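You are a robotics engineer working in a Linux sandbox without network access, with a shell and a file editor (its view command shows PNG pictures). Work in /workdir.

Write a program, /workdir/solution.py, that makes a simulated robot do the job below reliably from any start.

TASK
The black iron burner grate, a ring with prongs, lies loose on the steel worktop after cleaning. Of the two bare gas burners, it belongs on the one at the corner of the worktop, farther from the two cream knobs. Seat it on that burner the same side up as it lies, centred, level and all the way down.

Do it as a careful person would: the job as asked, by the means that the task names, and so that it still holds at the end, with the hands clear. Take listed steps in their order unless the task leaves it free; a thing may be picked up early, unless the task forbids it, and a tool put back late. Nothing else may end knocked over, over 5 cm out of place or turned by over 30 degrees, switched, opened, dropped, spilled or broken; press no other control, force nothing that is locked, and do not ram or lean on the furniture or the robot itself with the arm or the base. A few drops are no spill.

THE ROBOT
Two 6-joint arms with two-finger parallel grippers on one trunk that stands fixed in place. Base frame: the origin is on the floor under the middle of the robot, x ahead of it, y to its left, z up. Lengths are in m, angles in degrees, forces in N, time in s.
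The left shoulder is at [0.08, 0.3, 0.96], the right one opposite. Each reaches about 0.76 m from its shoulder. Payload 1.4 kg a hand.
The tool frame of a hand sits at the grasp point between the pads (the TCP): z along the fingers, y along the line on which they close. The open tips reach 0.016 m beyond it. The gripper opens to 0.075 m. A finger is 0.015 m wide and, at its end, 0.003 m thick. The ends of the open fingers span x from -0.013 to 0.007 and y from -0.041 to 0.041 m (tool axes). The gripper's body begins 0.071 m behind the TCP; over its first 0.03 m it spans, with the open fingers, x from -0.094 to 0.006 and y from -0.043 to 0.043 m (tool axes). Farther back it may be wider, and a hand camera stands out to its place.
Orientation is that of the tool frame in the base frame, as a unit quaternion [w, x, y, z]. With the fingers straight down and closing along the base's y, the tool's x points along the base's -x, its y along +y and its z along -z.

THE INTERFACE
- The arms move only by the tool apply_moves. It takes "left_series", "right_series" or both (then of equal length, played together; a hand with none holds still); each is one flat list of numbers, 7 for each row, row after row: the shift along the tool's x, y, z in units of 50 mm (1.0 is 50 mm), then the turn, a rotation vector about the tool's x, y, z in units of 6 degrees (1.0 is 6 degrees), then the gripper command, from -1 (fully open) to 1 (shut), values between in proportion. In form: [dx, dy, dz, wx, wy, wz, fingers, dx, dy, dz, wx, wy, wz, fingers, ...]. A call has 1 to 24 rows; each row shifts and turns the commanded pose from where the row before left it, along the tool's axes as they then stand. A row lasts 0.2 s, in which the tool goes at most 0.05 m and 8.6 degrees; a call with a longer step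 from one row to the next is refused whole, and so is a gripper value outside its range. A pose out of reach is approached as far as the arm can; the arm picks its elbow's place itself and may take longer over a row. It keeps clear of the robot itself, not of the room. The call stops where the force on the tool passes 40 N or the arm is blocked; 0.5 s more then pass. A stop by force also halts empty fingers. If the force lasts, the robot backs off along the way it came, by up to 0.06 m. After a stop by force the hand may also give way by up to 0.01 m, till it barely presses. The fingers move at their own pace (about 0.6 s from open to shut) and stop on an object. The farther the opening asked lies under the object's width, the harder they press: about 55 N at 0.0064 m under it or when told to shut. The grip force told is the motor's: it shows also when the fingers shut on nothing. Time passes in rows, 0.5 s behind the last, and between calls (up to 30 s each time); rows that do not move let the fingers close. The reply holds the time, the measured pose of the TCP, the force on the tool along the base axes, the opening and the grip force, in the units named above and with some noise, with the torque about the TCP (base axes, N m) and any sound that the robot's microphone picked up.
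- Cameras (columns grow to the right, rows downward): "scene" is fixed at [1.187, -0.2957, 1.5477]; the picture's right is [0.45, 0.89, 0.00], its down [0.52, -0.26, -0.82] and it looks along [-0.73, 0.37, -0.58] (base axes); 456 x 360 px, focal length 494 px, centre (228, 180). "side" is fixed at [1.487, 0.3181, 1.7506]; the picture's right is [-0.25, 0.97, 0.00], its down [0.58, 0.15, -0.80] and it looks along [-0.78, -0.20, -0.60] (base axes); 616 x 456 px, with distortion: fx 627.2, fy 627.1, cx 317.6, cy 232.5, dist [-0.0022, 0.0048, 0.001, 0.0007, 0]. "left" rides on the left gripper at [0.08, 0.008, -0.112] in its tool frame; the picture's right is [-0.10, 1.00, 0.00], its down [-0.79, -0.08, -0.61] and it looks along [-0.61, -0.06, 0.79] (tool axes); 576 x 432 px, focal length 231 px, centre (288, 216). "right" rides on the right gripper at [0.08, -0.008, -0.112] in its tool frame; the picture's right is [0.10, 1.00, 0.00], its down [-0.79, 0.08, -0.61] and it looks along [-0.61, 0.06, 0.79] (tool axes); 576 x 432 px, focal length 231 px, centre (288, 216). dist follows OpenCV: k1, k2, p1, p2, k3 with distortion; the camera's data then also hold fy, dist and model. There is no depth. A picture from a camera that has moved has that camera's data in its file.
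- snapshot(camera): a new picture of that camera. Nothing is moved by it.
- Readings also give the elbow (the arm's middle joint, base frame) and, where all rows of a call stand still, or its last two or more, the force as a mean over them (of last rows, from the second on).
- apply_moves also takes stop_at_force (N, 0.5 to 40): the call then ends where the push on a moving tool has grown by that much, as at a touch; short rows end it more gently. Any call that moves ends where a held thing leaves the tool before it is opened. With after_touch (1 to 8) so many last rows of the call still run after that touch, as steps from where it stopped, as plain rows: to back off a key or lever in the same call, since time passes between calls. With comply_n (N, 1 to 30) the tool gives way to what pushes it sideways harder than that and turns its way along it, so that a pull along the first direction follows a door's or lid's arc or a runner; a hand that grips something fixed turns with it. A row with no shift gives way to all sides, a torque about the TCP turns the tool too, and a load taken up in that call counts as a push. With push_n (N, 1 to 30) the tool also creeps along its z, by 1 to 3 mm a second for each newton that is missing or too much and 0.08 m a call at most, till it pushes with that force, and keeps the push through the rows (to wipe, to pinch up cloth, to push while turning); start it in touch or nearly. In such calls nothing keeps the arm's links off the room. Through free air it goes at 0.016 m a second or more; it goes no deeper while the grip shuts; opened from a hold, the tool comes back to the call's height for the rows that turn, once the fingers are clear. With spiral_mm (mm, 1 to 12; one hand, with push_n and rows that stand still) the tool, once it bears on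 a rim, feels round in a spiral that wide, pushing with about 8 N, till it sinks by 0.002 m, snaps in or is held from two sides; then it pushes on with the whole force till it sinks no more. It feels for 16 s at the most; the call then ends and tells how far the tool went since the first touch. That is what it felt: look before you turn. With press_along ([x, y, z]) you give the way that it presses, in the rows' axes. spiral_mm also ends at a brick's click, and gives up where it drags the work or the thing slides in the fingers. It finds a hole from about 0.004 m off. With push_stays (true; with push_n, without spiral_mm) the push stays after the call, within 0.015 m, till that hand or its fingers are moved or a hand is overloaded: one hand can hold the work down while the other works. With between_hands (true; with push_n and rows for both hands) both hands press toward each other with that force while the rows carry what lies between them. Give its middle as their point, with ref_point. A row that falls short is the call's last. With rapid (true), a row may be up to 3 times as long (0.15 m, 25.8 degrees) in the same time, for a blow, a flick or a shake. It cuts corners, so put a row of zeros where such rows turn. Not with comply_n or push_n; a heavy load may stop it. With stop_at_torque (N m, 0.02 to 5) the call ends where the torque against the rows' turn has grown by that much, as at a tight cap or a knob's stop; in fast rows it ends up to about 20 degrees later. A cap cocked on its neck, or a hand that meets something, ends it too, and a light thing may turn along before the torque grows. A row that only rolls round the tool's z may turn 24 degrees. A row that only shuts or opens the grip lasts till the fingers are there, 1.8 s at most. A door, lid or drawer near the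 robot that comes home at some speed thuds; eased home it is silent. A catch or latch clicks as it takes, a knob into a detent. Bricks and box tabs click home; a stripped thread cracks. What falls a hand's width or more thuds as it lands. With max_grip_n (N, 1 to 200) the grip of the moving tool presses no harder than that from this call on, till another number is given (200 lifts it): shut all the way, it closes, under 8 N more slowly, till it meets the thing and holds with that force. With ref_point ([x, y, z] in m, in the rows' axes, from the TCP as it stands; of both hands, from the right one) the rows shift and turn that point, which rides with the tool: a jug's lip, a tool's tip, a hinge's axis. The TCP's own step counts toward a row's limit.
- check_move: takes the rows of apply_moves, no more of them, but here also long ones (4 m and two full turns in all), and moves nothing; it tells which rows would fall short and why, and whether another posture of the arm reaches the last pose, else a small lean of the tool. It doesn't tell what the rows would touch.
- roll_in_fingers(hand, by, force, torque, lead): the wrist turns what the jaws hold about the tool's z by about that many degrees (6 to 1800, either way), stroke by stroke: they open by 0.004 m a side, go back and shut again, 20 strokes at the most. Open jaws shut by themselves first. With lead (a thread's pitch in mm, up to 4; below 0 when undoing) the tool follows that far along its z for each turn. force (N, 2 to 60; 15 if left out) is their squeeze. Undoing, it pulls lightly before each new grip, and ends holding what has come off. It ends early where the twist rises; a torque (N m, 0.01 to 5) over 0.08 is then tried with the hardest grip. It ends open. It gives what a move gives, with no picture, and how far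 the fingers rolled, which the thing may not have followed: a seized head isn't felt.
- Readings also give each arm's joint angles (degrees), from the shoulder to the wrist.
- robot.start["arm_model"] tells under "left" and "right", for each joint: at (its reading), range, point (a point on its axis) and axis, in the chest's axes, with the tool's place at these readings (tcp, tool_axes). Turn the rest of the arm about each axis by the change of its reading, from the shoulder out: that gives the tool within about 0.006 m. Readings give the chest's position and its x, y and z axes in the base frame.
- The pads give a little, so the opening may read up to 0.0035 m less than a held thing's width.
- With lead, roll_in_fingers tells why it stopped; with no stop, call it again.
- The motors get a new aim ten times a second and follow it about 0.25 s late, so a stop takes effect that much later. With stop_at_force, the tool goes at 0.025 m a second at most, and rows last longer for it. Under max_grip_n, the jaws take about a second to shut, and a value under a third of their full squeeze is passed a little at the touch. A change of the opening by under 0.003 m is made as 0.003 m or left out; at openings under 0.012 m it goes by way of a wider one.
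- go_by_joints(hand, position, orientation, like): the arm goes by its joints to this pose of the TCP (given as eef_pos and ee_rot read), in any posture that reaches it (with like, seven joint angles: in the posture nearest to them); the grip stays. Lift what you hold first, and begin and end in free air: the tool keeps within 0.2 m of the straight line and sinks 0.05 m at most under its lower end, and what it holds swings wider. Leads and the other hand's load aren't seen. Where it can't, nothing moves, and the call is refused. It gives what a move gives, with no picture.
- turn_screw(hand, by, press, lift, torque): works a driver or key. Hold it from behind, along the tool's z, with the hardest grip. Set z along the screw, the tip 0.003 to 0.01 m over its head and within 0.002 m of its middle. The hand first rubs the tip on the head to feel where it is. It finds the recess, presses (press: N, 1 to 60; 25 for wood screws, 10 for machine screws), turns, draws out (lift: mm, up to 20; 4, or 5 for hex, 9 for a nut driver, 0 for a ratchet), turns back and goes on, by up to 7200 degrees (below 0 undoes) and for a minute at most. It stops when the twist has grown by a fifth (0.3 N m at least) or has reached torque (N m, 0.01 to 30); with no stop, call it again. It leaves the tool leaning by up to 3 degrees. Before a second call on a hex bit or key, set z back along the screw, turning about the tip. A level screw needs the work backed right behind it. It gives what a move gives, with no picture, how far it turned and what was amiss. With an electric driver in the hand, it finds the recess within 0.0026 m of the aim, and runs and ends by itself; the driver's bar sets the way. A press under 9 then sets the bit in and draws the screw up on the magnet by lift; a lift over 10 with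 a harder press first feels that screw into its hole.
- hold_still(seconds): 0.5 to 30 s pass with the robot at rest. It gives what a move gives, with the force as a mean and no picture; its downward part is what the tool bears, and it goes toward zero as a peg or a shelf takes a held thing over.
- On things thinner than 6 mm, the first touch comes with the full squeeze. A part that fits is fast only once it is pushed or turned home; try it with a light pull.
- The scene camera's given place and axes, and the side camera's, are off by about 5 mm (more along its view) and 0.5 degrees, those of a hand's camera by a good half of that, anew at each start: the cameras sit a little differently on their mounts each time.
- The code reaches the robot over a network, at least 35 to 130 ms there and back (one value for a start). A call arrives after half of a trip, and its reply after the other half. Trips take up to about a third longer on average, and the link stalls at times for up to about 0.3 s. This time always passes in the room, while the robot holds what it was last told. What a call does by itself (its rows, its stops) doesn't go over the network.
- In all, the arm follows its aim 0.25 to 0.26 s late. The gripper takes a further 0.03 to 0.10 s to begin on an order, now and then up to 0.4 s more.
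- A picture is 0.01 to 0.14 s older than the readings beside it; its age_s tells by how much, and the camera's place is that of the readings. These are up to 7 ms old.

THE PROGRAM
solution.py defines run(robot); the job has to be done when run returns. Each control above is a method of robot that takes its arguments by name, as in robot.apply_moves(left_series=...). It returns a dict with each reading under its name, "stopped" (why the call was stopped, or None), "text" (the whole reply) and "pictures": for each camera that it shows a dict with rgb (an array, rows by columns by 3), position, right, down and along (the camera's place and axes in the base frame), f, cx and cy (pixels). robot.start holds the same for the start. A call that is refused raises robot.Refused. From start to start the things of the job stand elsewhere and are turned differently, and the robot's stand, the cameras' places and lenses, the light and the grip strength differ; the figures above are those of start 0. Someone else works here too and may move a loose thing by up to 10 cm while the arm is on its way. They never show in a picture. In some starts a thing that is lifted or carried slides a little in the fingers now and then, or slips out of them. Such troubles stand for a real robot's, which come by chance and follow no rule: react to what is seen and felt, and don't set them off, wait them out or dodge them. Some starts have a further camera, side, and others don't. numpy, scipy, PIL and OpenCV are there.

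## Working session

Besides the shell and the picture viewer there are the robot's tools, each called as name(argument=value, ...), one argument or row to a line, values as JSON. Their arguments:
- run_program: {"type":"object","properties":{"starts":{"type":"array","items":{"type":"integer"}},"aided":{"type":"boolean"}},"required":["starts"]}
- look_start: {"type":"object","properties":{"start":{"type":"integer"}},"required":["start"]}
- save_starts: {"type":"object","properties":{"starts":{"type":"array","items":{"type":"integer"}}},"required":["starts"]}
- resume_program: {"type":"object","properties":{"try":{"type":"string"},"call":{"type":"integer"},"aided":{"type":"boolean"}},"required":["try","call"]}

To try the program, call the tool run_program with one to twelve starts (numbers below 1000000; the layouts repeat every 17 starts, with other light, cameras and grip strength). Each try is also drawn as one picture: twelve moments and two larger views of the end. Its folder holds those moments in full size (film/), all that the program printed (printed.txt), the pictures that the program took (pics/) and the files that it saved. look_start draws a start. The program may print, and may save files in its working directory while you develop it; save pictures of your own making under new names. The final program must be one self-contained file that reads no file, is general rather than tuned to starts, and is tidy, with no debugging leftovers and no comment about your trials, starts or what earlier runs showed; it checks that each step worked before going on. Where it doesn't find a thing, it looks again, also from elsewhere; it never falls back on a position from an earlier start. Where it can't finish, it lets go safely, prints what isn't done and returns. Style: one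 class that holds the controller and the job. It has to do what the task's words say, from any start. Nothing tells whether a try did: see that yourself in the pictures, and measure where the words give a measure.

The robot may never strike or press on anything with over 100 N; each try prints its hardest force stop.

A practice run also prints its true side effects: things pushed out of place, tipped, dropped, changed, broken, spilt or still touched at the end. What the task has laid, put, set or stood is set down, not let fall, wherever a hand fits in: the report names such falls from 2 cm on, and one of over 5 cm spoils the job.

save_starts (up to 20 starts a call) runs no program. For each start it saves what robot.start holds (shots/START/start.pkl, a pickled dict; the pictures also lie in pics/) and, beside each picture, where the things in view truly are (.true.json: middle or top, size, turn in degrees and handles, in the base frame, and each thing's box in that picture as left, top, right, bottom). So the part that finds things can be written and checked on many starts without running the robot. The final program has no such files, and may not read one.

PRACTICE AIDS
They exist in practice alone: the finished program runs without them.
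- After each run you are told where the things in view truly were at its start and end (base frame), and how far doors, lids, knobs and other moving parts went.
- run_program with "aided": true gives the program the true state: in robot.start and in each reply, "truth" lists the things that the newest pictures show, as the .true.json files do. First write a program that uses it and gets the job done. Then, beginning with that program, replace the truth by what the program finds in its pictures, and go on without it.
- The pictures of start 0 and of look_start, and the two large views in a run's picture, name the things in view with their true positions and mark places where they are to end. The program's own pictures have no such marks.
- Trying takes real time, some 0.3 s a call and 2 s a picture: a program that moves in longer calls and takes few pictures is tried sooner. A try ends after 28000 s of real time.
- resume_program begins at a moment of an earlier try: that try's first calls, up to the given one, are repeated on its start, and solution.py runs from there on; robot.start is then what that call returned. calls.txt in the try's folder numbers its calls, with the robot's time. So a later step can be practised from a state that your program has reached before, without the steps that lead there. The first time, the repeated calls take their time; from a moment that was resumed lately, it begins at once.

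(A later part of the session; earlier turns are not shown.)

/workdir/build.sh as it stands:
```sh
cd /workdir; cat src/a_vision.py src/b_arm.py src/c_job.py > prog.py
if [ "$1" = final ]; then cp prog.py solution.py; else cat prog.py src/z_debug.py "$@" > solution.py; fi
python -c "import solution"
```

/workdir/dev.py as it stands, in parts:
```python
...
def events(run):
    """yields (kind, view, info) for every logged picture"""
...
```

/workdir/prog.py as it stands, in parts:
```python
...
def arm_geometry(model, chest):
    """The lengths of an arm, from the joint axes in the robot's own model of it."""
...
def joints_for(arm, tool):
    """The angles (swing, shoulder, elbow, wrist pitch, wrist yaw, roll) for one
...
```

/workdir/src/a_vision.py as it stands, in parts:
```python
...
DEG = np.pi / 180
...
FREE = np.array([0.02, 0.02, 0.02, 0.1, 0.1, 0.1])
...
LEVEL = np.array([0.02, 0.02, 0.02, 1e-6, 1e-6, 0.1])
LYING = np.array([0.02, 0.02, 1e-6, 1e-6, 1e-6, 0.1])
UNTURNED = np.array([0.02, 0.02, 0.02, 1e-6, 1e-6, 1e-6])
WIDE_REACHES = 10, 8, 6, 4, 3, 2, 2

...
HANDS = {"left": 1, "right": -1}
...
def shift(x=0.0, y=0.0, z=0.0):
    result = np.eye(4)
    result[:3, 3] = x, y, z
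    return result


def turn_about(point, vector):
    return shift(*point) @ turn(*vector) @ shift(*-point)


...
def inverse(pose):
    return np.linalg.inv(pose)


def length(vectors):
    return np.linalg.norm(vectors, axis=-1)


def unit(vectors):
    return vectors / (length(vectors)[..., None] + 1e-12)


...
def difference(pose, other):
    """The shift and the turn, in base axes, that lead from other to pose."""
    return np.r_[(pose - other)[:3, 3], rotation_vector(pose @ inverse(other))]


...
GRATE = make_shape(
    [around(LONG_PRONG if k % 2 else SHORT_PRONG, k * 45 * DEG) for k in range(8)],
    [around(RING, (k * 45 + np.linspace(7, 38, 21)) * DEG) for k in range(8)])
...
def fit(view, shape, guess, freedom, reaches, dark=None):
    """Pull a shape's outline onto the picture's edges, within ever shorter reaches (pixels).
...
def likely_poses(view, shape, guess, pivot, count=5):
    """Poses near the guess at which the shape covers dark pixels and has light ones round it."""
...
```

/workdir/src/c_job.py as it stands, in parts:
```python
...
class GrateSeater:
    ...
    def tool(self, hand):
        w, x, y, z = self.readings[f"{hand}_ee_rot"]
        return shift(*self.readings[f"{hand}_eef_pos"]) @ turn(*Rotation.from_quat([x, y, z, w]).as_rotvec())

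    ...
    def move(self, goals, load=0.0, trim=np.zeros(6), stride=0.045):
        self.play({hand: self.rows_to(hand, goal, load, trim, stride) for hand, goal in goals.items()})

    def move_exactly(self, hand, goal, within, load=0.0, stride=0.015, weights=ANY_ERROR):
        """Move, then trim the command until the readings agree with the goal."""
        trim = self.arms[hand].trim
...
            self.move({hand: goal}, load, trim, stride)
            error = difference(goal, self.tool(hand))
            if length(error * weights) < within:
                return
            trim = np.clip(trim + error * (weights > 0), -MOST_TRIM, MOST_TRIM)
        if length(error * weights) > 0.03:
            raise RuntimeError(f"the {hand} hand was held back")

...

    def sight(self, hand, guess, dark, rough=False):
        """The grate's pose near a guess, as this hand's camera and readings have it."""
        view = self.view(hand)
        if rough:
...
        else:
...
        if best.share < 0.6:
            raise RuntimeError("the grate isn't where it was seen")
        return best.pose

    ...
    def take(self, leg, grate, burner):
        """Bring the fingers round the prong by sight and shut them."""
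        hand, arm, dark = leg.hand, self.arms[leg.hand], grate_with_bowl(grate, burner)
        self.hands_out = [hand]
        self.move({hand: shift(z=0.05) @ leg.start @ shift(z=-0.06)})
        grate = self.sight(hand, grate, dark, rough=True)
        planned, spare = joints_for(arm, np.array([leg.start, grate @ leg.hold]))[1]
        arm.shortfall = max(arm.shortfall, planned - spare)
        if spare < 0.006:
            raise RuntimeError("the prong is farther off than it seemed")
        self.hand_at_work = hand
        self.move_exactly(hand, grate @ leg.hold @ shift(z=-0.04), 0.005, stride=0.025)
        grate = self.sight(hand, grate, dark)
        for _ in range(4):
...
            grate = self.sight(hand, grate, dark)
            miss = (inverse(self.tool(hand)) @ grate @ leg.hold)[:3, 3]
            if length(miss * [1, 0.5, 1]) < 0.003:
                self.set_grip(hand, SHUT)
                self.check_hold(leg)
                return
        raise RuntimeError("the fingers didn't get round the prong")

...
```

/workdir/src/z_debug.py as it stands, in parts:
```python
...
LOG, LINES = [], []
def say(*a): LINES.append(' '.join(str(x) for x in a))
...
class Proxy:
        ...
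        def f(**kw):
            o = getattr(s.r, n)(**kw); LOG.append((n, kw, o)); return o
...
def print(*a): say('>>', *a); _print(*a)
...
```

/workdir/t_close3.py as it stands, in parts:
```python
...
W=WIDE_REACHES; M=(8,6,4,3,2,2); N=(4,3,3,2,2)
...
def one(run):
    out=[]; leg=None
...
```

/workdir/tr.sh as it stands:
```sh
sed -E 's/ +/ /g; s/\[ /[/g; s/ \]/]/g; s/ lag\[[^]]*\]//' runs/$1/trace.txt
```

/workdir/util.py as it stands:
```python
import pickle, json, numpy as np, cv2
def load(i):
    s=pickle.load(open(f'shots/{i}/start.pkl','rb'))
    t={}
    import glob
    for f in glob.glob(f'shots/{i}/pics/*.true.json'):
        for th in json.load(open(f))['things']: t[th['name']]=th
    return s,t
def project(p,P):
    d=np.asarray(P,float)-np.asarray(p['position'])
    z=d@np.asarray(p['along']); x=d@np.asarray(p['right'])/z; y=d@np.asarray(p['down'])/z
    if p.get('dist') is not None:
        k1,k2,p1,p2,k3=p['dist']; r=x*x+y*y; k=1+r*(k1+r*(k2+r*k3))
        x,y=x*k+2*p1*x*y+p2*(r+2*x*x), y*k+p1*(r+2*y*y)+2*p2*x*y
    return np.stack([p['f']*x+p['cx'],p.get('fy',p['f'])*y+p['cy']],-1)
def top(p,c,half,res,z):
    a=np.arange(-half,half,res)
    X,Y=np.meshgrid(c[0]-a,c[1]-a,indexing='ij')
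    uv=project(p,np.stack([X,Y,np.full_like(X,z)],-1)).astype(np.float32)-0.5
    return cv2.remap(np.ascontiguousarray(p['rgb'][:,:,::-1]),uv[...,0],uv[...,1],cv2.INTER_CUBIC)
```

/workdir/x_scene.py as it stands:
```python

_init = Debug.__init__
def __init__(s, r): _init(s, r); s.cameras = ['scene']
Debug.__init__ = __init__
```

```bash
cd /workdir && cat > t_fric.py <<'E'
from dev import *
import glob,os
import matplotlib; matplotlib.use('Agg')
E
python t_fric.py 2>&1 | tail -1; cat > t_fric.py <<'E'
from dev import *
import glob,os
D=[]
for run in sorted(glob.glob('runs/00[89]_*')):
    log=pickle.load(open(run+'/log.pkl','rb')); s=log[0][2]
    arms={h:arm_geometry(s['arm_model'][h],s['chest position']) for h in HANDS}; seq=[]
    for k,a,o in log:
        if k=='leg':
            if seq: D.append((run,seq))
            seq=[]
        if k=='state' and o['who'] and o['who'][-1]=='take':
            seq.append((a,arms[a],o))
    if seq: D.append((run,seq))
pickle.dump(D,open('my/takes.pkl','wb'))
for run,seq in D:
    if len(seq)>=13:
        print(run); pq=None
        for h,arm,o in seq:
            c,q,g=joints_for(arm,np.array([o['command'],o['tool'],o['goal']]))[0]/DEG
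            print('  lag',(c-q).round(2),'moved',(q-(q if pq is None else pq)).round(2),'err',(q-g).round(2)); pq=q
E
python t_fric.py | head -70
```

```text
ModuleNotFoundError: No module named 'matplotlib'
runs/008_start12
  lag [ 0.22  0.8  -0.66  0.47 -0.08  0.15] moved [0. 0. 0. 0. 0. 0.] err [-0.22 -0.8   0.66 -0.47  0.08 -0.15]
  lag [ 0.12 -0.34 -0.28 -0.    0.17  0.06] moved [  0.39  -2.13  19.37 -18.46   0.75   1.19] err [-0.12  0.34  0.28  0.   -0.17 -0.06]
  lag [ 0.24 -0.61 -0.33 -0.17  0.33  0.15] moved [ 0.01 -0.06 -0.25  0.17  0.02 -0.03] err [-0.12  0.28  0.03  0.17 -0.16 -0.09]
  lag [ 0.19  0.81 -0.61 -0.82  0.26  0.38] moved [ 0.32  4.15 -1.71 -3.35  0.32  0.05] err [-0.07 -1.22  0.47  0.73 -0.08 -0.33]
  lag [ 0.22  1.18 -0.91 -0.42  0.29  0.14] moved [ 0.03  0.87 -0.23 -1.1   0.05  0.58] err [-0.04 -0.35  0.25 -0.37 -0.04  0.25]
  lag [ 0.26  0.88 -0.52 -0.12  0.05  0.1 ] moved [ 0.    0.66 -0.65  0.08  0.28 -0.21] err [-0.03  0.31 -0.41 -0.29  0.25  0.03]
  lag [ 0.24  0.69 -0.3   0.25 -0.1   0.1 ] moved [ 0.06 -0.12  0.2  -0.09 -0.11 -0.02] err [ 0.02  0.19 -0.21 -0.38  0.14  0.01]
  lag [ 0.35  0.32 -0.22  0.32  0.06  0.24] moved [ 0.03  0.09  0.56 -0.2  -0.21  0.01] err [-0.09  0.56 -0.29 -0.45 -0.01 -0.13]
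  lag [ 0.34 -0.17  0.11  0.76 -0.15  0.24] moved [ 0.09 -0.08 -0.03  0.01  0.22  0.14] err [ 0.01  0.48 -0.32 -0.44  0.21  0.  ]
  lag [ 0.36 -0.34 -0.06  0.9  -0.23  0.3 ] moved [-0.03 -0.31  0.48  0.29 -0.14 -0.07] err [-0.02  0.18  0.16 -0.14  0.07 -0.07]
  lag [ 0.26 -0.39 -0.31  0.73 -0.45  0.27] moved [ 0.12 -0.13  0.09  0.31  0.14  0.1 ] err [0.1  0.05 0.25 0.17 0.22 0.03]
  lag [ 0.3  -0.44 -0.05  0.07 -0.18  0.3 ] moved [-0.07  0.04 -0.41  0.79 -0.38 -0.04] err [ 0.06  0.1  -0.02  0.83 -0.05  0.  ]
  lag [ 0.1  -0.5  -0.34 -0.01 -0.37  0.03] moved [ 0.14 -0.04  0.31 -0.75  0.24  0.27] err [0.2  0.06 0.29 0.09 0.19 0.27]
  lag [ 0.13 -0.49 -0.67  0.18 -0.11 -0.02] moved [-0.24 -0.06  0.03 -0.28 -0.46 -0.22] err [-0.03  0.    0.32 -0.19 -0.26  0.05]
runs/008_start2
  lag [-0.12  0.34  0.    0.16 -0.12 -0.3 ] moved [0. 0. 0. 0. 0. 0.] err [ 0.12 -0.34  0.   -0.16  0.12  0.3 ]
  lag [-0.04 -1.39  1.32 -1.04 -0.5  -0.05] moved [  0.04  -0.85  18.55 -18.81  -0.8    0.3 ] err [ 0.04  1.39 -1.32  1.04  0.5   0.05]
  lag [-0.05 -0.97  0.12 -0.06 -0.41 -0.06] moved [-0.03 -1.74  2.4  -1.97 -0.59 -0.04] err [ 0.01 -0.35  1.08 -0.93 -0.09  0.02]
  lag [ 0.21  1.02 -1.2   0.35  0.38 -0.02] moved [ 1.84  4.38 -4.46 -1.87  0.63  1.41] err [-0.23 -2.6   2.99 -1.68 -0.84 -0.03]
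  lag [ 0.23  1.22 -1.23  0.93  0.46  0.04] moved [ 0.2   2.5  -3.17  1.21  0.77 -0.02] err [-0.03 -0.1  -0.18 -0.47 -0.07 -0.06]
  lag [ 0.28  0.69 -0.17  0.33  0.58  0.22] moved [-0.02  0.65 -0.91  1.08 -0.05 -0.11] err [-0.05  0.55 -1.09  0.61 -0.13 -0.17]
  lag [ 0.28  0.65 -0.56  0.86  0.4  -0.19] moved [ 0.07 -0.11  1.07 -0.63  0.09  0.19] err [-0.04  0.59 -0.69  0.06  0.05  0.25]
  lag [ 0.25 -0.14  0.51 -0.32  0.32  0.03] moved [ 0.07  0.19 -0.36  1.1   0.03 -0.46] err [ 0.03  0.78 -1.04  1.16  0.08 -0.22]
  lag [ 0.18 -0.73  0.78 -0.29  0.35  0.23] moved [ 0.04 -0.18  0.76 -1.18 -0.11  0.01] err [ 0.07  0.6  -0.28 -0.01 -0.03 -0.21]
  lag [ 0.21 -0.93  0.54 -0.09  0.28  0.32] moved [-0.11 -0.39  0.49 -0.17  0.1   0.13] err [-0.03  0.21  0.21 -0.18  0.07 -0.09]
  lag [ 0.07 -1.3   0.93 -0.23  0.19  0.36] moved [-0.04  0.03  0.    0.03  0.   -0.05] err [ 0.11  0.59 -0.19 -0.04  0.16 -0.13]
  lag [-0.09 -1.09 -0.21  0.27 -0.04 -0.02] moved [ 0.05 -0.77  1.27 -0.42  0.07  0.51] err [ 0.16 -0.18  1.08 -0.46  0.23  0.38]
  lag [-0.18 -0.71 -1.04  0.55 -0.37 -0.48] moved [-0.08 -0.15 -0.31  0.21  0.1   0.08] err [ 0.09 -0.34  0.77 -0.25  0.33  0.46]
runs/008_start7
  lag [ 0.32  1.16 -1.43  0.74  0.03 -0.28] moved [0. 0. 0. 0. 0. 0.] err [-0.32 -1.16  1.43 -0.74 -0.03  0.28]
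  lag [ 0.26  0.84  0.11 -0.47 -0.19  0.3 ] moved [ 0.77  3.94 10.22 -9.87 -0.48  0.77] err [-0.26 -0.84 -0.11  0.47  0.19 -0.3 ]
  lag [ 0.22  0.83 -0.   -0.19 -0.07  0.46] moved [ 0.3   0.89  0.16 -0.72 -0.33  0.13] err [ 0.04  0.04  0.05 -0.25 -0.13 -0.16]
  lag [ 0.34  1.13 -0.79 -0.3   0.41  0.48] moved [ 0.4   8.09 -6.6  -0.82  0.04  0.36] err [-0.1  -0.12  0.49  0.06 -0.62 -0.2 ]
  lag [ 0.31  0.86 -0.71 -0.26  0.46  0.46] moved [ 0.13  0.4  -0.58 -0.09  0.57  0.22] err [ 0.03  0.28 -0.09 -0.03 -0.05  0.02]
  lag [ 0.27  0.5  -0.08 -0.21  0.38  0.32] moved [ 0.01  0.08 -0.53 -0.03  0.13  0.12] err [ 0.04  0.35 -0.62 -0.06  0.09  0.13]
  lag [ 0.2   0.23  0.28 -0.1   0.31  0.28] moved [ 0.03 -0.09  0.27 -0.06 -0.01 -0.09] err [ 0.08  0.27 -0.36 -0.12  0.07  0.04]
  lag [ 0.15 -0.72  0.57  0.33  0.56  0.6 ] moved [ 0.08 -0.8   1.83 -1.06  0.62  0.01] err [ 0.13  1.21 -0.62 -0.56 -0.18 -0.28]
  lag [ 0.15 -1.1   0.74  0.04  0.47  0.37] moved [-0.13 -0.81  0.41  0.88  0.27  0.52] err [ 0.    0.4  -0.21  0.32  0.09  0.24]
  lag [ 0.11 -1.41  1.08 -0.5   0.4   0.2 ] moved [ 0.04 -0.08 -0.14  0.23 -0.01 -0.08] err [ 0.04  0.32 -0.35  0.55  0.08  0.16]
  lag [ 0.09 -0.98  0.46 -0.47  0.2  -0.03] moved [-0.02 -0.75  0.95 -0.58  0.12  0.07] err [ 0.02 -0.43  0.6  -0.03  0.2   0.23]
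  lag [ 0.16 -0.97  0.33 -0.33  0.21  0.27] moved [ 0.16 -0.41  1.29 -1.59  1.55  1.41] err [-0.04 -0.42  0.71 -0.15  0.19 -0.07]
  lag [ 0.25 -0.5  -0.43 -0.07  0.26  0.3 ] moved [-0.05 -0.04  0.06 -0.13 -0.24  0.04] err [-0.09 -0.46  0.77 -0.27 -0.05 -0.03]
runs/008_start7
  lag [ 0.23  0.23  0.33 -0.34 -0.16 -0.31] moved [0. 0. 0. 0. 0. 0.] err [-0.23 -0.23 -0.33  0.34  0.16  0.31]
  lag [ 0.35  0.75  0.2  -0.22 -0.09  0.26] moved [  0.65   3.08  11.88 -11.18  -0.67   0.84] err [-0.35 -0.75 -0.2   0.22  0.09 -0.26]
  lag [ 0.25  0.59  0.24 -0.19 -0.16  0.46] moved [ 0.44  0.95  0.1  -0.23 -0.03  0.05] err [ 0.1   0.2  -0.1  -0.01  0.06 -0.2 ]
  lag [ 0.34  1.33 -1.02 -0.28  0.47  0.52] moved [ 0.41  7.59 -5.98 -0.96 -0.11  0.28] err [-0.02 -0.41  0.85  0.27 -0.58 -0.28]
  lag [ 0.32  0.72 -0.48 -0.17  0.55  0.25] moved [ 0.04  1.03 -1.42 -0.35  0.51  0.55] err [ 0.02  0.62 -0.57 -0.09 -0.08  0.27]
  lag [ 0.11  0.3  -0.19  0.14 -0.03 -0.02] moved [ 0.19 -0.21  0.31 -0.24  0.66  0.  ] err [ 0.21  0.41 -0.26 -0.32  0.58  0.27]
  lag [ 0.03 -0.06 -0.03  0.52  0.03 -0.33] moved [-0.14 -0.06  0.11 -0.07 -0.64  0.05] err [ 0.08  0.35 -0.15 -0.39 -0.06  0.31]
  lag [ 0.11 -0.97  0.78  0.18  0.4   0.27] moved [ 0.11 -1.07  1.95 -1.12  1.94  1.48] err [-0.    1.25 -0.94 -0.06 -0.43 -0.28]
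  lag [ 0.12 -0.55 -0.28  0.45  0.57  0.5 ] moved [-0.   -1.65  1.95 -0.17  0.26  0.04] err [-0.   -0.4   1.01 -0.23 -0.17 -0.24]
  lag [ 0.05 -0.42 -0.24 -0.07  0.1   0.26] moved [ 0.07  0.28 -1.06  0.76  0.65  0.48] err [ 0.06 -0.12 -0.05  0.53  0.48  0.24]
  lag [ 0.05  0.59 -0.16  0.04 -0.19 -0.31] moved [-0.15  0.61 -2.19  0.31 -1.49 -1.  ] err [ 0.07 -1.14 -0.09  0.37  0.77  0.81]
  lag [ 0.02  1.06 -0.36  0.21 -0.04 -0.14] moved [-0.04  0.7   0.24 -0.51 -0.92 -0.99] err [ 0.03 -0.44  0.15 -0.14 -0.15 -0.18]
  lag [ 0.    1.   -0.25 -0.01  0.02 -0.14] moved [-0.01  0.51 -0.29  0.37  0.09  0.19] err [ 0.02  0.07 -0.14  0.23 -0.06  0.01]
runs/008_start8
  lag [-0.24  0.82 -0.6   0.21  0.04 -0.01] moved [0. 0. 0. 0. 0. 0.] err [ 0.24 -0.82  0.6  -0.21 -0.04  0.01]
  lag [-0.35  0.7   0.57 -1.01 -0.44 -0.33] moved [ -1.87   3.43   6.02 -11.38  -1.93  -0.85] err [ 0.35 -0.7  -0.57  1.01  0.44  0.33]
  lag [-0.24  0.82  0.23 -0.56 -0.43 -0.38] moved [-0.46  0.62  0.82 -1.42 -0.44 -0.27] err [-0.11 -0.08  0.26 -0.41 -0.    0.05]
  lag [-0.2   1.17 -0.89 -0.38 -0.18 -0.22] moved [-0.5   6.66 -4.79 -1.   -1.38 -1.22] err [-0.13 -0.31  1.1  -0.43 -0.24 -0.1 ]
  lag [-0.19  0.6   0.01 -0.44 -0.13 -0.32] moved [ 0.13  0.88 -2.    0.49  0.19  0.21] err [-0.    0.57 -0.9   0.06 -0.05  0.11]
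  lag [-0.32  0.04  0.21  0.1  -0.1  -0.3 ] moved [ 0.13 -0.01  0.71 -0.6   0.01 -0.13] err [ 0.12  0.56 -0.19 -0.54 -0.03 -0.02]
  lag [-0.19 -0.44  0.37  0.58  0.07 -0.22] moved [-0.25 -0.08  0.02  0.07 -0.14 -0.07] err [-0.13  0.48 -0.16 -0.48 -0.17 -0.09]
  lag [-0.46 -0.45  0.06  1.25 -0.33 -0.48] moved [ 0.01 -0.37  0.77 -0.66  0.14  0.1 ] err [ 0.14  0.49  0.14 -1.14  0.23  0.17]
  lag [-0.32 -0.68 -0.17  1.67 -0.18 -0.49] moved [-0.29 -0.25  0.07  0.73 -0.37 -0.17] err [-0.15  0.24  0.2  -0.42 -0.14  0.  ]
  lag [-0.22 -0.75 -0.51  1.54 -0.12 -0.47] moved [ 0.05 -0.16  0.12  0.56  0.08 -0.02] err [-0.1   0.08  0.32  0.14 -0.07 -0.02]
  lag [-0.17 -0.68 -0.72  0.69 -0.11 -0.08] moved [ 0.05 -0.14 -0.12  0.71  0.06 -0.37] err [-0.05 -0.06  0.2   0.85 -0.01 -0.39]
  lag [-0.06 -0.81 -0.49  0.5   0.06 -0.04] moved [-0.04  0.07 -0.28  0.37 -0.12 -0.  ] err [-0.16  0.08 -0.04  1.05 -0.17 -0.42]Exception ignored on flushing sys.stdout:
BrokenPipeError: [Errno 32] Broken pipe
```

```bash
cd /workdir && cat > ed.py <<'E'
def sub(path, pairs):
    s=open(path).read()
    for a,b in pairs:
        assert s.count(a)==1,(path,a,s.count(a)); s=s.replace(a,b)
    open(path,'w').write(s)
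E
python - <<'E'
from ed import sub
s=open('src/c_job.py').read()
old=s[s.index("    def sight(self"):s.index("        if best.share < 0.6:")]
sub('src/c_job.py',[(old,'''    def sight(self, hand, guess, dark, rough=False):
        """The grate's pose near a guess, as this hand's camera and readings have it."""
        view = self.view(hand)
        if rough:
            others = likely_poses(view, dark, guess, self.tool(hand)[:3, 3])
        else:
            others = [shift(*way * axis) @ guess for axis in np.eye(3) for way in (-0.004, 0.004)]
        best = max((fit(view, GRATE, pose, FREE if rough else STEADY, WIDE_REACHES, dark)
                    for pose in [guess] + others), key=lambda grate: grate.count)
'''),
('''        for _ in range(4):
            self.move({hand: goal}, load, trim, stride)''','''        for _ in range(8):
            self.move({hand: goal}, load, trim, stride)'''),
('self.move_exactly(hand, grate @ leg.hold, 0.002)','self.move_exactly(hand, grate @ leg.hold, 0.0025)'),
('''        for _ in range(3):
            self.move_exactly(hand, grate @ leg.hold''','''        for _ in range(4):
            self.move_exactly(hand, grate @ leg.hold'''),
])
sub('src/a_vision.py',[('WIDE_REACHES = 14, 11, 8, 6, 4, 3, 2, 2','WIDE_REACHES = 10, 8, 6, 4, 3, 2, 2'),
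('LEVEL = np.array([0.02, 0.02, 0.02, 1e-6, 1e-6, 0.1])','STEADY = np.array([0.02, 0.02, 0.02, 0.01, 0.01, 0.01])\nLEVEL = np.array([0.02, 0.02, 0.02, 1e-6, 1e-6, 0.1])')])
E
bash build.sh x_scene.py
python - <<'E'
import re
s=open('/workdir/t_close3.py').read()
s=re.sub(r"S=\{.*\}\n","S={'now':(2,STEADY,[W]),'WM.01':(0,STEADY,[(14,11)+M,M]),'star.01':(2,STEADY,[M]),'starN':(2,STEADY,[(6,4,3,2,2)])}\n",s)
open('/workdir/t_close3.py','w').write(s)
E
python t_close3.py
```

```text
144
now        >1mm 0 >2mm 0 max 0.2 share mean 0.824 min 0.71 ('009_start14', 86.3)
WM.01      >1mm 0 >2mm 0 max 0.2 share mean 0.822 min 0.71 ('009_start19', 81.9)
star.01    >1mm 0 >2mm 0 max 0.2 share mean 0.824 min 0.71 ('009_start19', 164.1)
starN      >1mm 0 >2mm 0 max 0.6 share mean 0.825 min 0.71 ('008_start14', 107.2)
```

```bash
cd /workdir && cat > t_carry.py <<'E'
from dev import *
import glob
for run in sorted(glob.glob('runs/'+sys.argv[1])):
    log=pickle.load(open(run+'/log.pkl','rb')); seq=[]
    for k,a,o in log+[('leg',0,0)]:
        if k=='leg':
            if seq: print(run[5:],' '.join(seq))
            seq=[]; g=None
        if k=='state' and o['who'] and o['who'][-1]=='carry':
            if g is not None and length(g-o['goal'][:3,3])>1e-4: seq.append('=>')
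            g=o['goal'][:3,3]; t=o['truth']
            seq.append(f"{a[0]}(tr{o['trim'][2]*1000:.0f} e{(o['tool']-o['goal'])[2,3]*1000:.0f}"+(f" ft{t['foot_top_z'][0]*1000-910:.0f} t{t['tilt']})" if t else ')'))
E
python t_carry.py '00[89]_*' | cut -c1-220
```

```text
008_start1 r(tr-7 e-4 ft7 t1) => r(tr-7 e0 ft12 t1)
008_start1 l(tr6 e3 ft15 t1) => l(tr6 e-2 ft13 t0)
008_start11 r(tr4 e-2 ft13 t0) => r(tr4 e12 ft23 t1) r(tr-8 e2 ft12 t1)
008_start12 r(tr7 e6 ft19 t1) r(tr1 e5 ft18 t1) r(tr-4 e4 ft18 t1) => r(tr-4 e3 ft19 t1)
008_start12 l(tr-6 e2 ft16 t0) => l(tr-6 e5 ft20 t0) l(tr-11 e5 ft19 t0) l(tr-16 e-4 ft10 t1)
008_start13 r(tr-3 e-6 ft7 t1) r(tr2 e-3 ft10 t1) => r(tr2 e13 ft24 t1) r(tr-11 e1 ft10 t1)
008_start14 r(tr7 e5 ft18 t0) r(tr2 e5 ft19 t0) => r(tr2 e10 ft23 t2) r(tr-7 e1 ft11 t1)
008_start14 l(tr8 e0 ft5 t1) => l(tr0 e0 ft0 t0)
008_start14 l(tr5 e-6 ft5 t1) l(tr10 e1 ft15 t0) => l(tr10 e19 ft31 t2) l(tr-9 e4 ft18 t0)
008_start15 r(tr-3 e-6 ft5 t1) r(tr3 e4 ft17 t0) => r(tr3 e4 ft18 t0) r(tr-2 e5 ft18 t0)
008_start15 l(tr-5 e0 ft13 t0) => l(tr-5 e-12 ft-1 t1) l(tr7 e-0 ft13 t0)
008_start2 l(tr0 e0 ft0 t0)
008_start2 l(tr-1 e-1 ft12 t0) => l(tr-1 e-11 ft2 t1) l(tr10 e3 ft15 t1)
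008_start4 r(tr-2 e-2 ft11 t1) => r(tr-2 e5 ft13 t2) r(tr-7 e1 ft12 t1)
008_start4 l(tr-5 e3 ft16 t1) => l(tr-5 e-11 ft0 t1) l(tr6 e2 ft15 t1)
008_start6 r(tr9 e3 ft16 t1) => r(tr9 e16 ft28 t2) r(tr-7 e5 ft16 t1)
008_start6 l(tr4 e6 ft21 t0) l(tr-2 e7 ft19 t1) l(tr-9 e4 ft17 t1) => l(tr-9 e-16 ft-2 t0) l(tr7 e1 ft13 t1)
008_start7 r(tr-8 e-9 ft4 t1) r(tr1 e-5 ft10 t0) => r(tr0 e0 ft0 t0)
008_start7 l(tr4 e4 ft9 t1) => l(tr4 e12 ft10 t3) l(tr-7 e0 ft2 t2)
008_start8 l(tr12 e16 ft26 t2) l(tr-4 e9 ft23 t1) l(tr-13 e-1 ft13 t1) => l(tr-13 e-19 ft-1 t0) l(tr6 e-2 ft14 t1)
008_start8 l(tr11 e6 ft17 t1) l(tr5 e5 ft16 t1) l(tr-1 e-1 ft11 t0) => l(tr-1 e-7 ft3 t1) l(tr6 e-1 ft11 t0)
008_start9 l(tr-5 e3 ft17 t0) => l(tr-5 e-10 ft8 t1) l(tr5 e2 ft17 t2)
009_start14 r(tr-2 e-0 ft13 t0) => r(tr0 e0 ft0 t0)
009_start14 r(tr12 e-0 ft12 t1) => r(tr12 e18 ft32 t1) r(tr-6 e4 ft18 t1)
009_start14 l(tr8 e7 ft22 t0) l(tr1 e1 ft14 t0) => l(tr1 e-1 ft5 t1)
009_start15 r(tr-5 e-0 ft12 t1) => r(tr-5 e2 ft14 t1)
009_start15 l(tr10 e1 ft12 t1) => l(tr10 e1 ft16 t0)
009_start15 l(tr-5 e6 ft17 t1) l(tr-11 e3 ft16 t0) => l(tr-11 e-2 ft10 t1)
009_start16 l(tr1 e5 ft18 t1) l(tr-5 e-1 ft14 t0) => l(tr-5 e-14 ft4 t0) l(tr9 e-6 ft9 t1) l(tr15 e3 ft16 t2)
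009_start17 r(tr9 e3 ft17 t0) => r(tr9 e16 ft29 t1) r(tr-8 e1 ft13 t1)
009_start17 l(tr-5 e-1 ft13 t1) => l(tr-5 e5 ft19 t1) l(tr-10 e-2 ft13 t0)
009_start17 l(tr-5 e-9 ft2 t1) l(tr4 e3 ft16 t0) => l(tr4 e5 ft18 t0) l(tr-1 e6 ft19 t0) l(tr-7 e1 ft14 t0)
009_start18 r(tr-3 e-2 ft13 t0) => r(tr-3 e3 ft15 t1) r(tr-6 e2 ft14 t1)
009_start18 l(tr-3 e3 ft17 t0) => l(tr-3 e-10 ft1 t1) l(tr7 e-2 ft11 t0)
009_start19 l(tr-6 e3 ft17 t0) => l(tr0 e0 ft0 t0)
009_start19 l(tr-5 e4 ft18 t0) l(tr-9 e-1 ft13 t1) => l(tr-9 e-13 ft-2 t1) l(tr4 e-3 ft10 t1)
009_start2 l(tr-6 e-3 ft11 t0) => l(tr-6 e-12 ft2 t0) l(tr5 e3 ft16 t1)
009_start2 l(tr0 e2 ft11 t2) => l(tr0 e12 ft20 t2) l(tr-11 e-5 ft2 t1)
009_start8 l(tr-7 e-1 ft12 t0) => l(tr-7 e-12 ft3 t1) l(tr5 e1 ft16 t1)
009_start8 l(tr-5 e3 ft14 t1) => l(tr-5 e8 ft17 t1) l(tr-13 e4 ft15 t1)
```

```bash
cd /workdir && python - <<'E'
from ed import sub
sub('src/c_job.py',[('''        """Move, then trim the command until the readings agree with the goal."""
        trim = self.arms[hand].trim
''','''        """Move, then trim the command until the readings agree with the goal. A trim holds only nearby."""
        arm = self.arms[hand]
        trim = arm.trim * (length((goal - arm.goal)[:3, 3]) < 0.05)
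''')])
E
cat > x_off.py <<'E'

# leave the grate off centre over the bowl once, then go on normally
_plan = plan_carry; STATE = dict(done=False)
def plan_carry(arms, grate, burner, misses):
    leg = _plan(arms, grate, burner, misses)
    if leg and leg.seats and not STATE['done']:
        k = int(abs(LOG[0][2]['left_eef_pos'][0] * 1e4) + abs(LOG[0][2]['right_eef_pos'][1] * 1e4)) % 4
        d = [(0, -0.05), (-0.01, -0.042), (-0.02, -0.055), (0.0, -0.03)][k]
        say('OFFSET', d); leg.end = shift(*d) @ leg.end; leg.seats = False; STATE['done'] = True
    return leg
E
bash build.sh x_scene.py x_off.py; grep -n "def move_exactly" -A14 src/c_job.py
```

```text
64:    def move_exactly(self, hand, goal, within, load=0.0, stride=0.015, weights=ANY_ERROR):
65-        """Move, then trim the command until the readings agree with the goal. A trim holds only nearby."""
66-        arm = self.arms[hand]
67-        trim = arm.trim * (length((goal - arm.goal)[:3, 3]) < 0.05)
68-        for _ in range(8):
69-            self.move({hand: goal}, load, trim, stride)
70-            error = difference(goal, self.tool(hand))
71-            if length(error * weights) < within:
72-                return
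73-            trim = np.clip(trim + error * (weights > 0), -MOST_TRIM, MOST_TRIM)
74-        if length(error * weights) > 0.03:
75-            raise RuntimeError(f"the {hand} hand was held back")
76-
77-    def set_grip(self, hand, grip):
78-        self.arms[hand].grip = grip
```

run_program(
  starts=[16,8,9,13,11,18],
  aided=true,
)

```text
start 16: the program ran to its end; ended at 85 s after 54 calls; force stops 0; side effects: none; picture: runs/010_start16/film.png
truly, at the start (base frame, m): burner grate middle [0.598, -0.068, 0.922], turned 47.0 degrees; right burner's grate seat top [0.629, 0.157, 0.91], turned -180.0 degrees; oven temperature dial middle [0.611, 0.27, 0.726], turned to 0.0 degrees (shut 0.0, open 260.0); drip bowl middle [0.629, 0.157, 0.893], turned -180.0 degrees
truly, at the end (base frame, m): burner grate middle [0.628, 0.156, 0.92], turned 85.0 degrees; right burner's grate seat top [0.629, 0.157, 0.91], turned -180.0 degrees
truly, parts that move: oven temperature dial turns from 0 (shut) to 260 (open) degrees: 0 at the start, 0 to 0 on the way, 0 at the end; oven mode dial turns from 0 (shut) to 270 (open) degrees: 0 at the start, 0 to 0 on the way, 0 at the end
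Done: the grate was last seen 2 mm from the corner burner's middle.

start 8: the program ran to its end; ended at 83 s after 57 calls; force stops 0; side effects: none; picture: runs/010_start8/film.png
truly, at the start (base frame, m): burner grate middle [0.562, -0.128, 0.922], turned -11.0 degrees; right burner's grate seat top [0.629, 0.107, 0.91], turned -180.0 degrees; oven temperature dial middle [0.611, 0.22, 0.726], turned to 0.0 degrees (shut 0.0, open 260.0); drip bowl middle [0.629, 0.107, 0.893], turned -180.0 degrees
truly, at the end (base frame, m): burner grate middle [0.628, 0.108, 0.92], turned -12.0 degrees; right burner's grate seat top [0.629, 0.107, 0.91], turned -180.0 degrees
truly, parts that move: oven temperature dial turns from 0 (shut) to 260 (open) degrees: 0 at the start, 0 to 0 on the way, 0 at the end; oven mode dial turns from 0 (shut) to 270 (open) degrees: 0 at the start, 0 to 0 on the way, 0 at the end
Done: the grate was last seen 1 mm from the corner burner's middle.

start 9: the program ran to its end; ended at 134 s after 83 calls; force stops 0; side effects: none; picture: runs/010_start9/film.png
truly, at the start (base frame, m): burner grate middle [0.596, -0.1, 0.922], turned 17.0 degrees; right burner's grate seat top [0.629, 0.107, 0.91], turned -180.0 degrees; oven temperature dial middle [0.611, 0.22, 0.726], turned to 0.0 degrees (shut 0.0, open 260.0); drip bowl middle [0.629, 0.107, 0.893], turned -180.0 degrees
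truly, at the end (base frame, m): burner grate middle [0.631, 0.107, 0.92], turned 69.0 degrees; right burner's grate seat top [0.629, 0.107, 0.91], turned -180.0 degrees
truly, parts that move: oven temperature dial turns from 0 (shut) to 260 (open) degrees: 0 at the start, 0 to 0 on the way, 0 at the end
A step failed: stopped in row 14 (left hand): the held thing left the tool; the commanded pose is now the measured one.
A step failed: stopped in row 7 (left hand): the held thing left the tool; the commanded pose is now the measured one.
Done: the grate was last seen 2 mm from the corner burner's middle.

start 13: the program ran to its end; ended at 123 s after 82 calls; force stops 0; side effects: none; picture: runs/010_start13/film.png
truly, at the start (base frame, m): burner grate middle [0.595, -0.159, 0.922], turned -32.0 degrees; right burner's grate seat top [0.629, 0.057, 0.91], turned -180.0 degrees; drip bowl middle [0.629, 0.057, 0.893], turned -180.0 degrees
truly, at the end (base frame, m): burner grate middle [0.631, 0.059, 0.92], turned 1.0 degrees; right burner's grate seat top [0.629, 0.057, 0.91], turned -180.0 degrees
truly, parts that move: oven temperature dial turns from 0 (shut) to 260 (open) degrees: 0 at the start, 0 to 0 on the way, 0 at the end; oven mode dial turns from 0 (shut) to 270 (open) degrees: 0 at the start, 0 to 0 on the way, 0 at the end
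Done: the grate was last seen 3 mm from the corner burner's middle.

start 11: the program ran to its end; ended at 82 s after 54 calls; force stops 0; side effects: none; picture: runs/010_start11/film.png
truly, at the start (base frame, m): burner grate middle [0.608, -0.162, 0.922], turned 117.0 degrees; right burner's grate seat top [0.629, 0.057, 0.91], turned -180.0 degrees; oven temperature dial middle [0.611, 0.17, 0.726], turned to 0.0 degrees (shut 0.0, open 260.0); drip bowl middle [0.629, 0.057, 0.893], turned -180.0 degrees
truly, at the end (base frame, m): burner grate middle [0.629, 0.058, 0.92], turned 91.0 degrees; right burner's grate seat top [0.629, 0.057, 0.91], turned -180.0 degrees
truly, parts that move: oven temperature dial turns from 0 (shut) to 260 (open) degrees: 0 at the start, 0 to 0 on the way, 0 at the end
Done: the grate was last seen 0 mm from the corner burner's middle.

start 18: the program ran to its end; ended at 113 s after 71 calls; force stops 0; side effects: none; picture: runs/010_start18/film.png
truly, at the start (base frame, m): burner grate middle [0.595, -0.207, 0.922], turned 61.0 degrees; right burner's grate seat top [0.629, 0.107, 0.91], turned -180.0 degrees; oven temperature dial middle [0.611, 0.22, 0.726], turned to 0.0 degrees (shut 0.0, open 260.0); drip bowl middle [0.629, 0.107, 0.893], turned -180.0 degrees
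truly, at the end (base frame, m): burner grate middle [0.626, 0.107, 0.92], turned 90.0 degrees; right burner's grate seat top [0.629, 0.107, 0.91], turned -180.0 degrees
truly, parts that move: oven temperature dial turns from 0 (shut) to 260 (open) degrees: 0 at the start, 0 to 0 on the way, 0 at the end
Done: the grate was last seen 2 mm from the corner burner's middle.
```

```bash
cd /workdir && for r in runs/010_*; do r=${r#runs/}; echo $r; bash tr.sh $r | grep -E "afar|==|>>|OFFSET|sight" | sed -E 's/fing[0-9][^s]*//; s/doubt[0-9.]* //; s/sh\[([0-9.]+), [^]]*, ([0-9.]+)\]/sh\1..\2/' | cut -c1-130; done
```

```text
010_start11
 afar [-20.5 -218.9] yaw27 sl0.0 ['[-21.3 -218.8] sh0.89 n780'] true[-21. -219.] t0
OFFSET (-0.02, -0.055)
== right tilt48 az27 at[0.647 -0.24 0.935] turn-25 to[-0.022 -0.054] 
 sight sh0.69..0.88 n392 d[-1.4 -7.9 -7.9][-1.4 -0.3 2.6]
 sight sh0.87..0.87 n274 d[-0.9 0.3 -0.2][0. 0. -0.]
 sight sh0.84..0.84 n154 d[0.2 -2.1 1.3][0.2 0.2 0.]
 sight sh0.85..0.86 n178 d[0.1 -1.7 -0.1][0. -0. -0.1]
 afar [-18.3 -56.4] yaw2 sl0.0 ['[-18.3 -56.4] sh0.93 n355'] true[-19. -56.] t0
== left tilt40 az2 at[0.604 0.099 0.935] turn0 to[0. -0.] 
 sight sh0.86..0.86 n270 d[5.9 -9.1 2.9][-1.7 -0.3 1.6]
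 sight sh0.86..0.87 n222 d[-0.8 2.3 -0.2][-0.2 -0. 0.1]
 sight sh0.86..0.87 n122 d[1.8 1.6 -1.1][-0. -0.1 0.2]
 afar [0.5 0.1] yaw2 sl0.0 ['[0.5 0.1] sh0.98 n166'] true[0. 1.] t0
 afar [0.3 -0.] yaw2 sl0.0 ['[0.3 -0.] sh0.97 n191'] true[0. 1.] t0
>> Done: the grate was last seen 0 mm from the corner burner's middle.
010_start13
 afar [-34.4 -216.] yaw-32 sl0.0 ['[-32.1 -218.2] sh0.98 n749'] true[-34. -216.] t0
OFFSET (-0.01, -0.042)
== right tilt48 az-32 at[0.547 -0.239 0.937] turn33 to[-0.011 -0.042] 
 sight sh0.87..0.87 n457 d[-0.5 3.7 -5.9][0.7 -0.2 -0.3]
 sight sh0.91..0.91 n358 d[-0.7 -3.1 -0.5][0.1 0. -0.3]
 sight sh0.8..0.8 n195 d[-0.7 0.5 0.3][0.1 0.1 -0.1]
 afar [-9. -47.] yaw1 sl0.0 ['[-9. -47.] sh0.85 n319'] true[-10. -46.] t1
== left tilt44 az1 at[0.62 0.099 0.937] turn-0 to[0. 0.] 
 sight sh0.73..0.76 n212 d[-2.8 2.8 0.5][-1. -0.6 -1.3]
 sight sh0.83..0.83 n168 d[-1.4 2.6 0.6][0.1 -0.4 0.2]
 sight sh0.81..0.81 n124 d[-0.1 1.3 -2.6][0. -0.3 0.]
 afar None [None] true[-3. 5.] t0
 afar [-3.8 4.4] yaw0 sl0.0 ['[-3.8 4.4] sh0.95 n190'] true[-3. 5.] t0
== left tilt44 az0 at[0.626 0.15 0.937] turn-0 to[0. 0.] 
 sight sh0.86..0.87 n170 d[-1.4 1.9 -1.4][0.3 -1.5 -0.3]
 sight sh0.88..0.88 n169 d[-1.2 2.4 -0.8][-0.1 -0.2 0.2]
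 sight sh0.82..0.82 n100 d[-1.2 0.6 0.][-0.1 0.1 -0.]
 sight sh0.79..0.79 n96 d[-0. 0. -0.4][0. 0. 0.]
 afar None [None] true[2. 2.] t0
 afar [2. 2.2] yaw1 sl0.0 ['[2. 2.2] sh0.89 n193'] true[2. 2.] t0
>> Done: the grate was last seen 3 mm from the corner burner's middle.
010_start16
 afar [-30.7 -225.] yaw-43 sl0.0 ['[-12.1 -233.8] sh0.97 n845'] true[-31. -225.] t0
OFFSET (-0.01, -0.042)
== left tilt48 az-43 at[0.535 -0.126 0.92] turn40 to[-0.011 -0.042] 
 sight sh0.2..0.84 n512 d[-0.4 -15.3 24.6][-0.1 -2.2 -1.1]
 sight sh0.78..0.78 n330 d[-2.7 -1.1 0.5][0.1 -0.2 0.]
 sight sh0.74..0.73 n162 d[-1.2 1.2 1.1][0.2 0. 0.]
 afar [-13.7 -48.5] yaw-4 sl0.0 ['[-13.7 -48.5] sh0.89 n347'] true[-14. -48.] t0
== left tilt40 az-4 at[0.622 0.208 0.92] turn0 to[0. -0.] 
 sight sh0.83..0.83 n250 d[-2.8 -5.4 12.5][2.3 -1.7 -1.7]
 sight sh0.9..0.9 n181 d[-1.3 -2.8 -0.1][-0.1 0.2 0.]
 sight sh0.83..0.82 n124 d[0. 1. -0.1][0.1 0. 0.1]
 afar [-1.6 -0.9] yaw-5 sl0.0 ['[-1.6 -0.9] sh0.86 n100'] true[-1. -1.] t0
 afar [-1.3 -1.3] yaw-5 sl0.0 ['[-1.3 -1.3] sh0.90 n160'] true[-1. -1.] t0
>> Done: the grate was last seen 2 mm from the corner burner's middle.
010_start18
 afar [-34.7 -313.2] yaw-30 sl0.0 ['[-57.1 -313.8] sh0.98 n789'] true[-34. -314.] t0
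== right tilt35 az-30 at[0.549 -0.276 0.928] turn30 to[-0.045 -0.15] 
 sight sh0.91..0.91 n583 d[-6. -10.5 -3.1][-0.6 1.7 1.4]
 sight sh0.87..0.87 n444 d[2. -1.7 0.4][0. -0.1 -0.1]
 sight sh0.88..0.88 n301 d[1.3 -0.3 -0.][-0.1 -0.1 0.]
 afar [-43.8 -152.5] yaw0 sl0.0 ['[-43.8 -152.5] sh0.96 n584'] true[-44. -153.] t0
OFFSET (0, -0.05)
== left tilt40 az0 at[0.585 0.056 0.928] turn0 to[0. -0.05] 
 sight sh0.86..0.87 n394 d[-1.4 -13.6 9.2][-0.8 -0.9 0.4]
 sight sh0.84..0.84 n312 d[-1.4 0. -0.8][-0.1 -0.1 -0.]
 sight sh0.84..0.84 n204 d[1.2 3.2 -0.5][-0. 0.2 0.2]
 afar [0.3 -52.] yaw-0 sl0.0 ['[0.3 -52.] sh0.92 n316'] true[0. -52.] t0
== left tilt40 az-0 at[0.63 0.157 0.928] turn-0 to[-0. 0.] 
 sight sh0.85..0.84 n268 d[-1.1 -11.7 8.2][-0.2 -1.1 0.1]
 sight sh0.86..0.86 n191 d[-1. 0.8 0.3][-0.3 -0. -0.2]
 sight sh0.89..0.89 n127 d[1.2 2.4 -0.8][-0. 0. 0.]
 afar [-1.1 1.2] yaw-0 sl0.0 ['[-1.1 1.2] sh0.91 n147'] true[-3. 0.] t0
 afar [-2. 1.1] yaw-0 sl0.0 ['[-2. 1.1] sh0.89 n194'] true[-3. 0.] t0
>> Done: the grate was last seen 2 mm from the corner burner's middle.
010_start8
 afar [-66.2 -235.6] yaw-11 sl0.0 ['[-52.7 -247.4] sh0.98 n825'] true[-67. -235.] t0
OFFSET (0.0, -0.03)
== left tilt44 az-11 at[0.577 -0.024 0.92] turn-0 to[-0.001 -0.03] 
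 sight sh0.14..0.85 n535 d[5.1 -20. 22.3][-0.5 -2.6 1.3]
 sight sh0.82..0.82 n353 d[-4.2 -0.9 -0.][-0.2 0.1 0.1]
 sight sh0.78..0.78 n240 d[0.2 2. -0.9][0. 0.2 0.3]
 afar [-6.8 -31.4] yaw-11 sl0.0 ['[-6.8 -31.4] sh0.86 n280'] true[-7. -30.] t1
== left tilt44 az-11 at[0.637 0.18 0.92] turn-0 to[-0. -0.] 
 sight sh0.26..0.81 n229 d[7.3 -14. 16.8][0.2 -1.9 0.8]
 sight sh0.87..0.87 n167 d[-2.9 -1.8 -0.3][-0.3 -0.1 0.]
 sight sh0.87..0.87 n135 d[-1.1 -0.7 -1.2][-0. 0. 0.]
 afar None [None] true[-1. 1.] t0
 afar [-1.2 0.5] yaw-11 sl0.0 ['[-1.2 0.5] sh0.92 n179'] true[-1. 1.] t0
>> Done: the grate was last seen 1 mm from the corner burner's middle.
010_start9
 afar [-28.4 -207.9] yaw18 sl0.0 ['[-27.5 -207.6] sh0.96 n754'] true[-33. -207.] t0
OFFSET (-0.02, -0.055)
== left tilt48 az-72 at[0.509 -0.12 0.938] turn63 to[-0.021 -0.055] 
 sight sh0.86..0.86 n462 d[2.1 -9.6 1.6][0.1 -1.5 1.9]
 sight sh0.84..0.84 n346 d[-4.6 -1.5 1.9][-0.2 -0.1 0.]
 sight sh0.8..0.8 n193 d[-3.2 -0.6 0.5][-0.2 0. -0.]
 sight sh0.84..0.84 n216 d[0.4 0.8 0.1][-0.1 0. 0.1]
>> A step failed: stopped in row 14 (left hand): the held thing left the tool; the commanded pose is now the measured one.
 afar [-15.5 -144.] yaw-43 sl0.0 ['[-15.5 -144.] sh0.90 n594'] true[-19. -143.] t0
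== left tilt48 az-43 at[0.545 -0.095 0.938] turn24 to[-0. 0.] 
 sight sh0.85..0.86 n387 d[-0.9 -11.4 5.6][-0.8 -1.5 2.1]
 sight sh0.83..0.83 n308 d[-4.9 -0.2 0.][-0.2 0. 0.]
 sight sh0.83..0.83 n222 d[-1.6 -0.8 -1.2][-0.1 -0.1 0.]
>> A step failed: stopped in row 7 (left hand): the held thing left the tool; the commanded pose is now the measured one.
 afar [-5.3 -109.5] yaw-37 sl0.0 ['[-5.3 -109.5] sh0.93 n533'] true[-8. -109.] t0
== left tilt48 az-37 at[0.563 -0.067 0.938] turn18 to[-0. 0.] 
 sight sh0.78..0.85 n370 d[-1. -10.7 5.5][-0.5 -1.4 2.2]
 sight sh0.85..0.85 n301 d[-4.7 -1.1 -0.3][-0.2 -0. -0.]
 sight sh0.81..0.81 n204 d[-2.3 -1.3 -1.][-0. -0.2 0.1]
 afar [-5.3 -3.6] yaw-19 sl0.0 ['[-5.3 -3.6] sh0.88 n87'] true[-5. -3.] t0
 afar [-3. 0.9] yaw-19 sl0.0 ['[-3. 0.9] sh0.94 n94'] true[-3. 1.] t0
 afar [-3.5 0.1] yaw-20 sl0.0 ['[-3.5 0.1] sh0.91 n93'] true[-4. 0.] t0
 afar [1.6 -0.2] yaw-20 sl0.0 ['[1.6 -0.2] sh0.93 n97'] true[2. 0.] t0
 afar [2. -0.3] yaw-20 sl0.0 ['[2. -0.3] sh0.95 n152'] true[2. 0.] t0
>> Done: the grate was last seen 2 mm from the corner burner's middle.
```

```bash
cd /workdir && sed "s/\['scene'\]/[]/" x_scene.py > x_hand.py && bash build.sh x_hand.py && cat > t_rough.py <<'E'
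from dev import *
import glob,os,time
from multiprocessing import Pool
def one(run):
    out=[]; leg=None; rng=np.random.default_rng(3)
    for k,v,i in events(run):
        if k!='sight' or i.leg is leg: continue
        leg=i.leg
        if not i.ok: continue
        tip=i.tool[:3,3]; row=[]
        for mm,dg in (20,4),(30,6),(45,8):
            g=shift(*unit(rng.normal(size=3))*mm/1000)@turn_about(tip,unit(rng.normal(size=3))*dg*DEG)@i.pose
            b=max((fit(v,GRATE,P,FREE,WIDE_REACHES,i.dark) for P in [g]+likely_poses(v,i.dark,g,tip)),key=lambda f:f.count)
            row.append((length(((b.pose-i.pose)@leg.hold)[:3,3]),b.share))
        e=difference(i.pose@inverse(i.guess)@shift(*tip),shift(*tip))
        out.append(row+[(length(e[:3]),length(e[3:])/DEG)])
    return out
if __name__=='__main__':
    runs=sorted(os.path.basename(p) for p in glob.glob('runs/009_*')+glob.glob('runs/010_*')); t=time.time()
    R=np.array(sum(Pool(2).map(one,runs),[])); print(len(R),'s per search',(time.time()-t)*2/3/len(R))
    for k in range(3):
        bad=R[:,k,0]>0.004; print(k,'bad',bad.sum(),'their shares',np.sort(R[bad,k,1]).round(2)[::-1][:8])
    print('real errors',np.sort(R[:,3,0]*1000).round()[-8:],np.sort(R[:,3,1]).round(1)[-8:])
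E
python t_rough.py
```

```text
40 s per search 0.4956678668657939
0 bad 0 their shares []
1 bad 0 their shares []
2 bad 6 their shares [0.86 0.74 0.67 0.16 0.14 0.13]
real errors [18. 20. 21. 22. 25. 26. 28. 28.] [3.  3.  3.  3.3 3.3 3.4 3.4 4.3]
```

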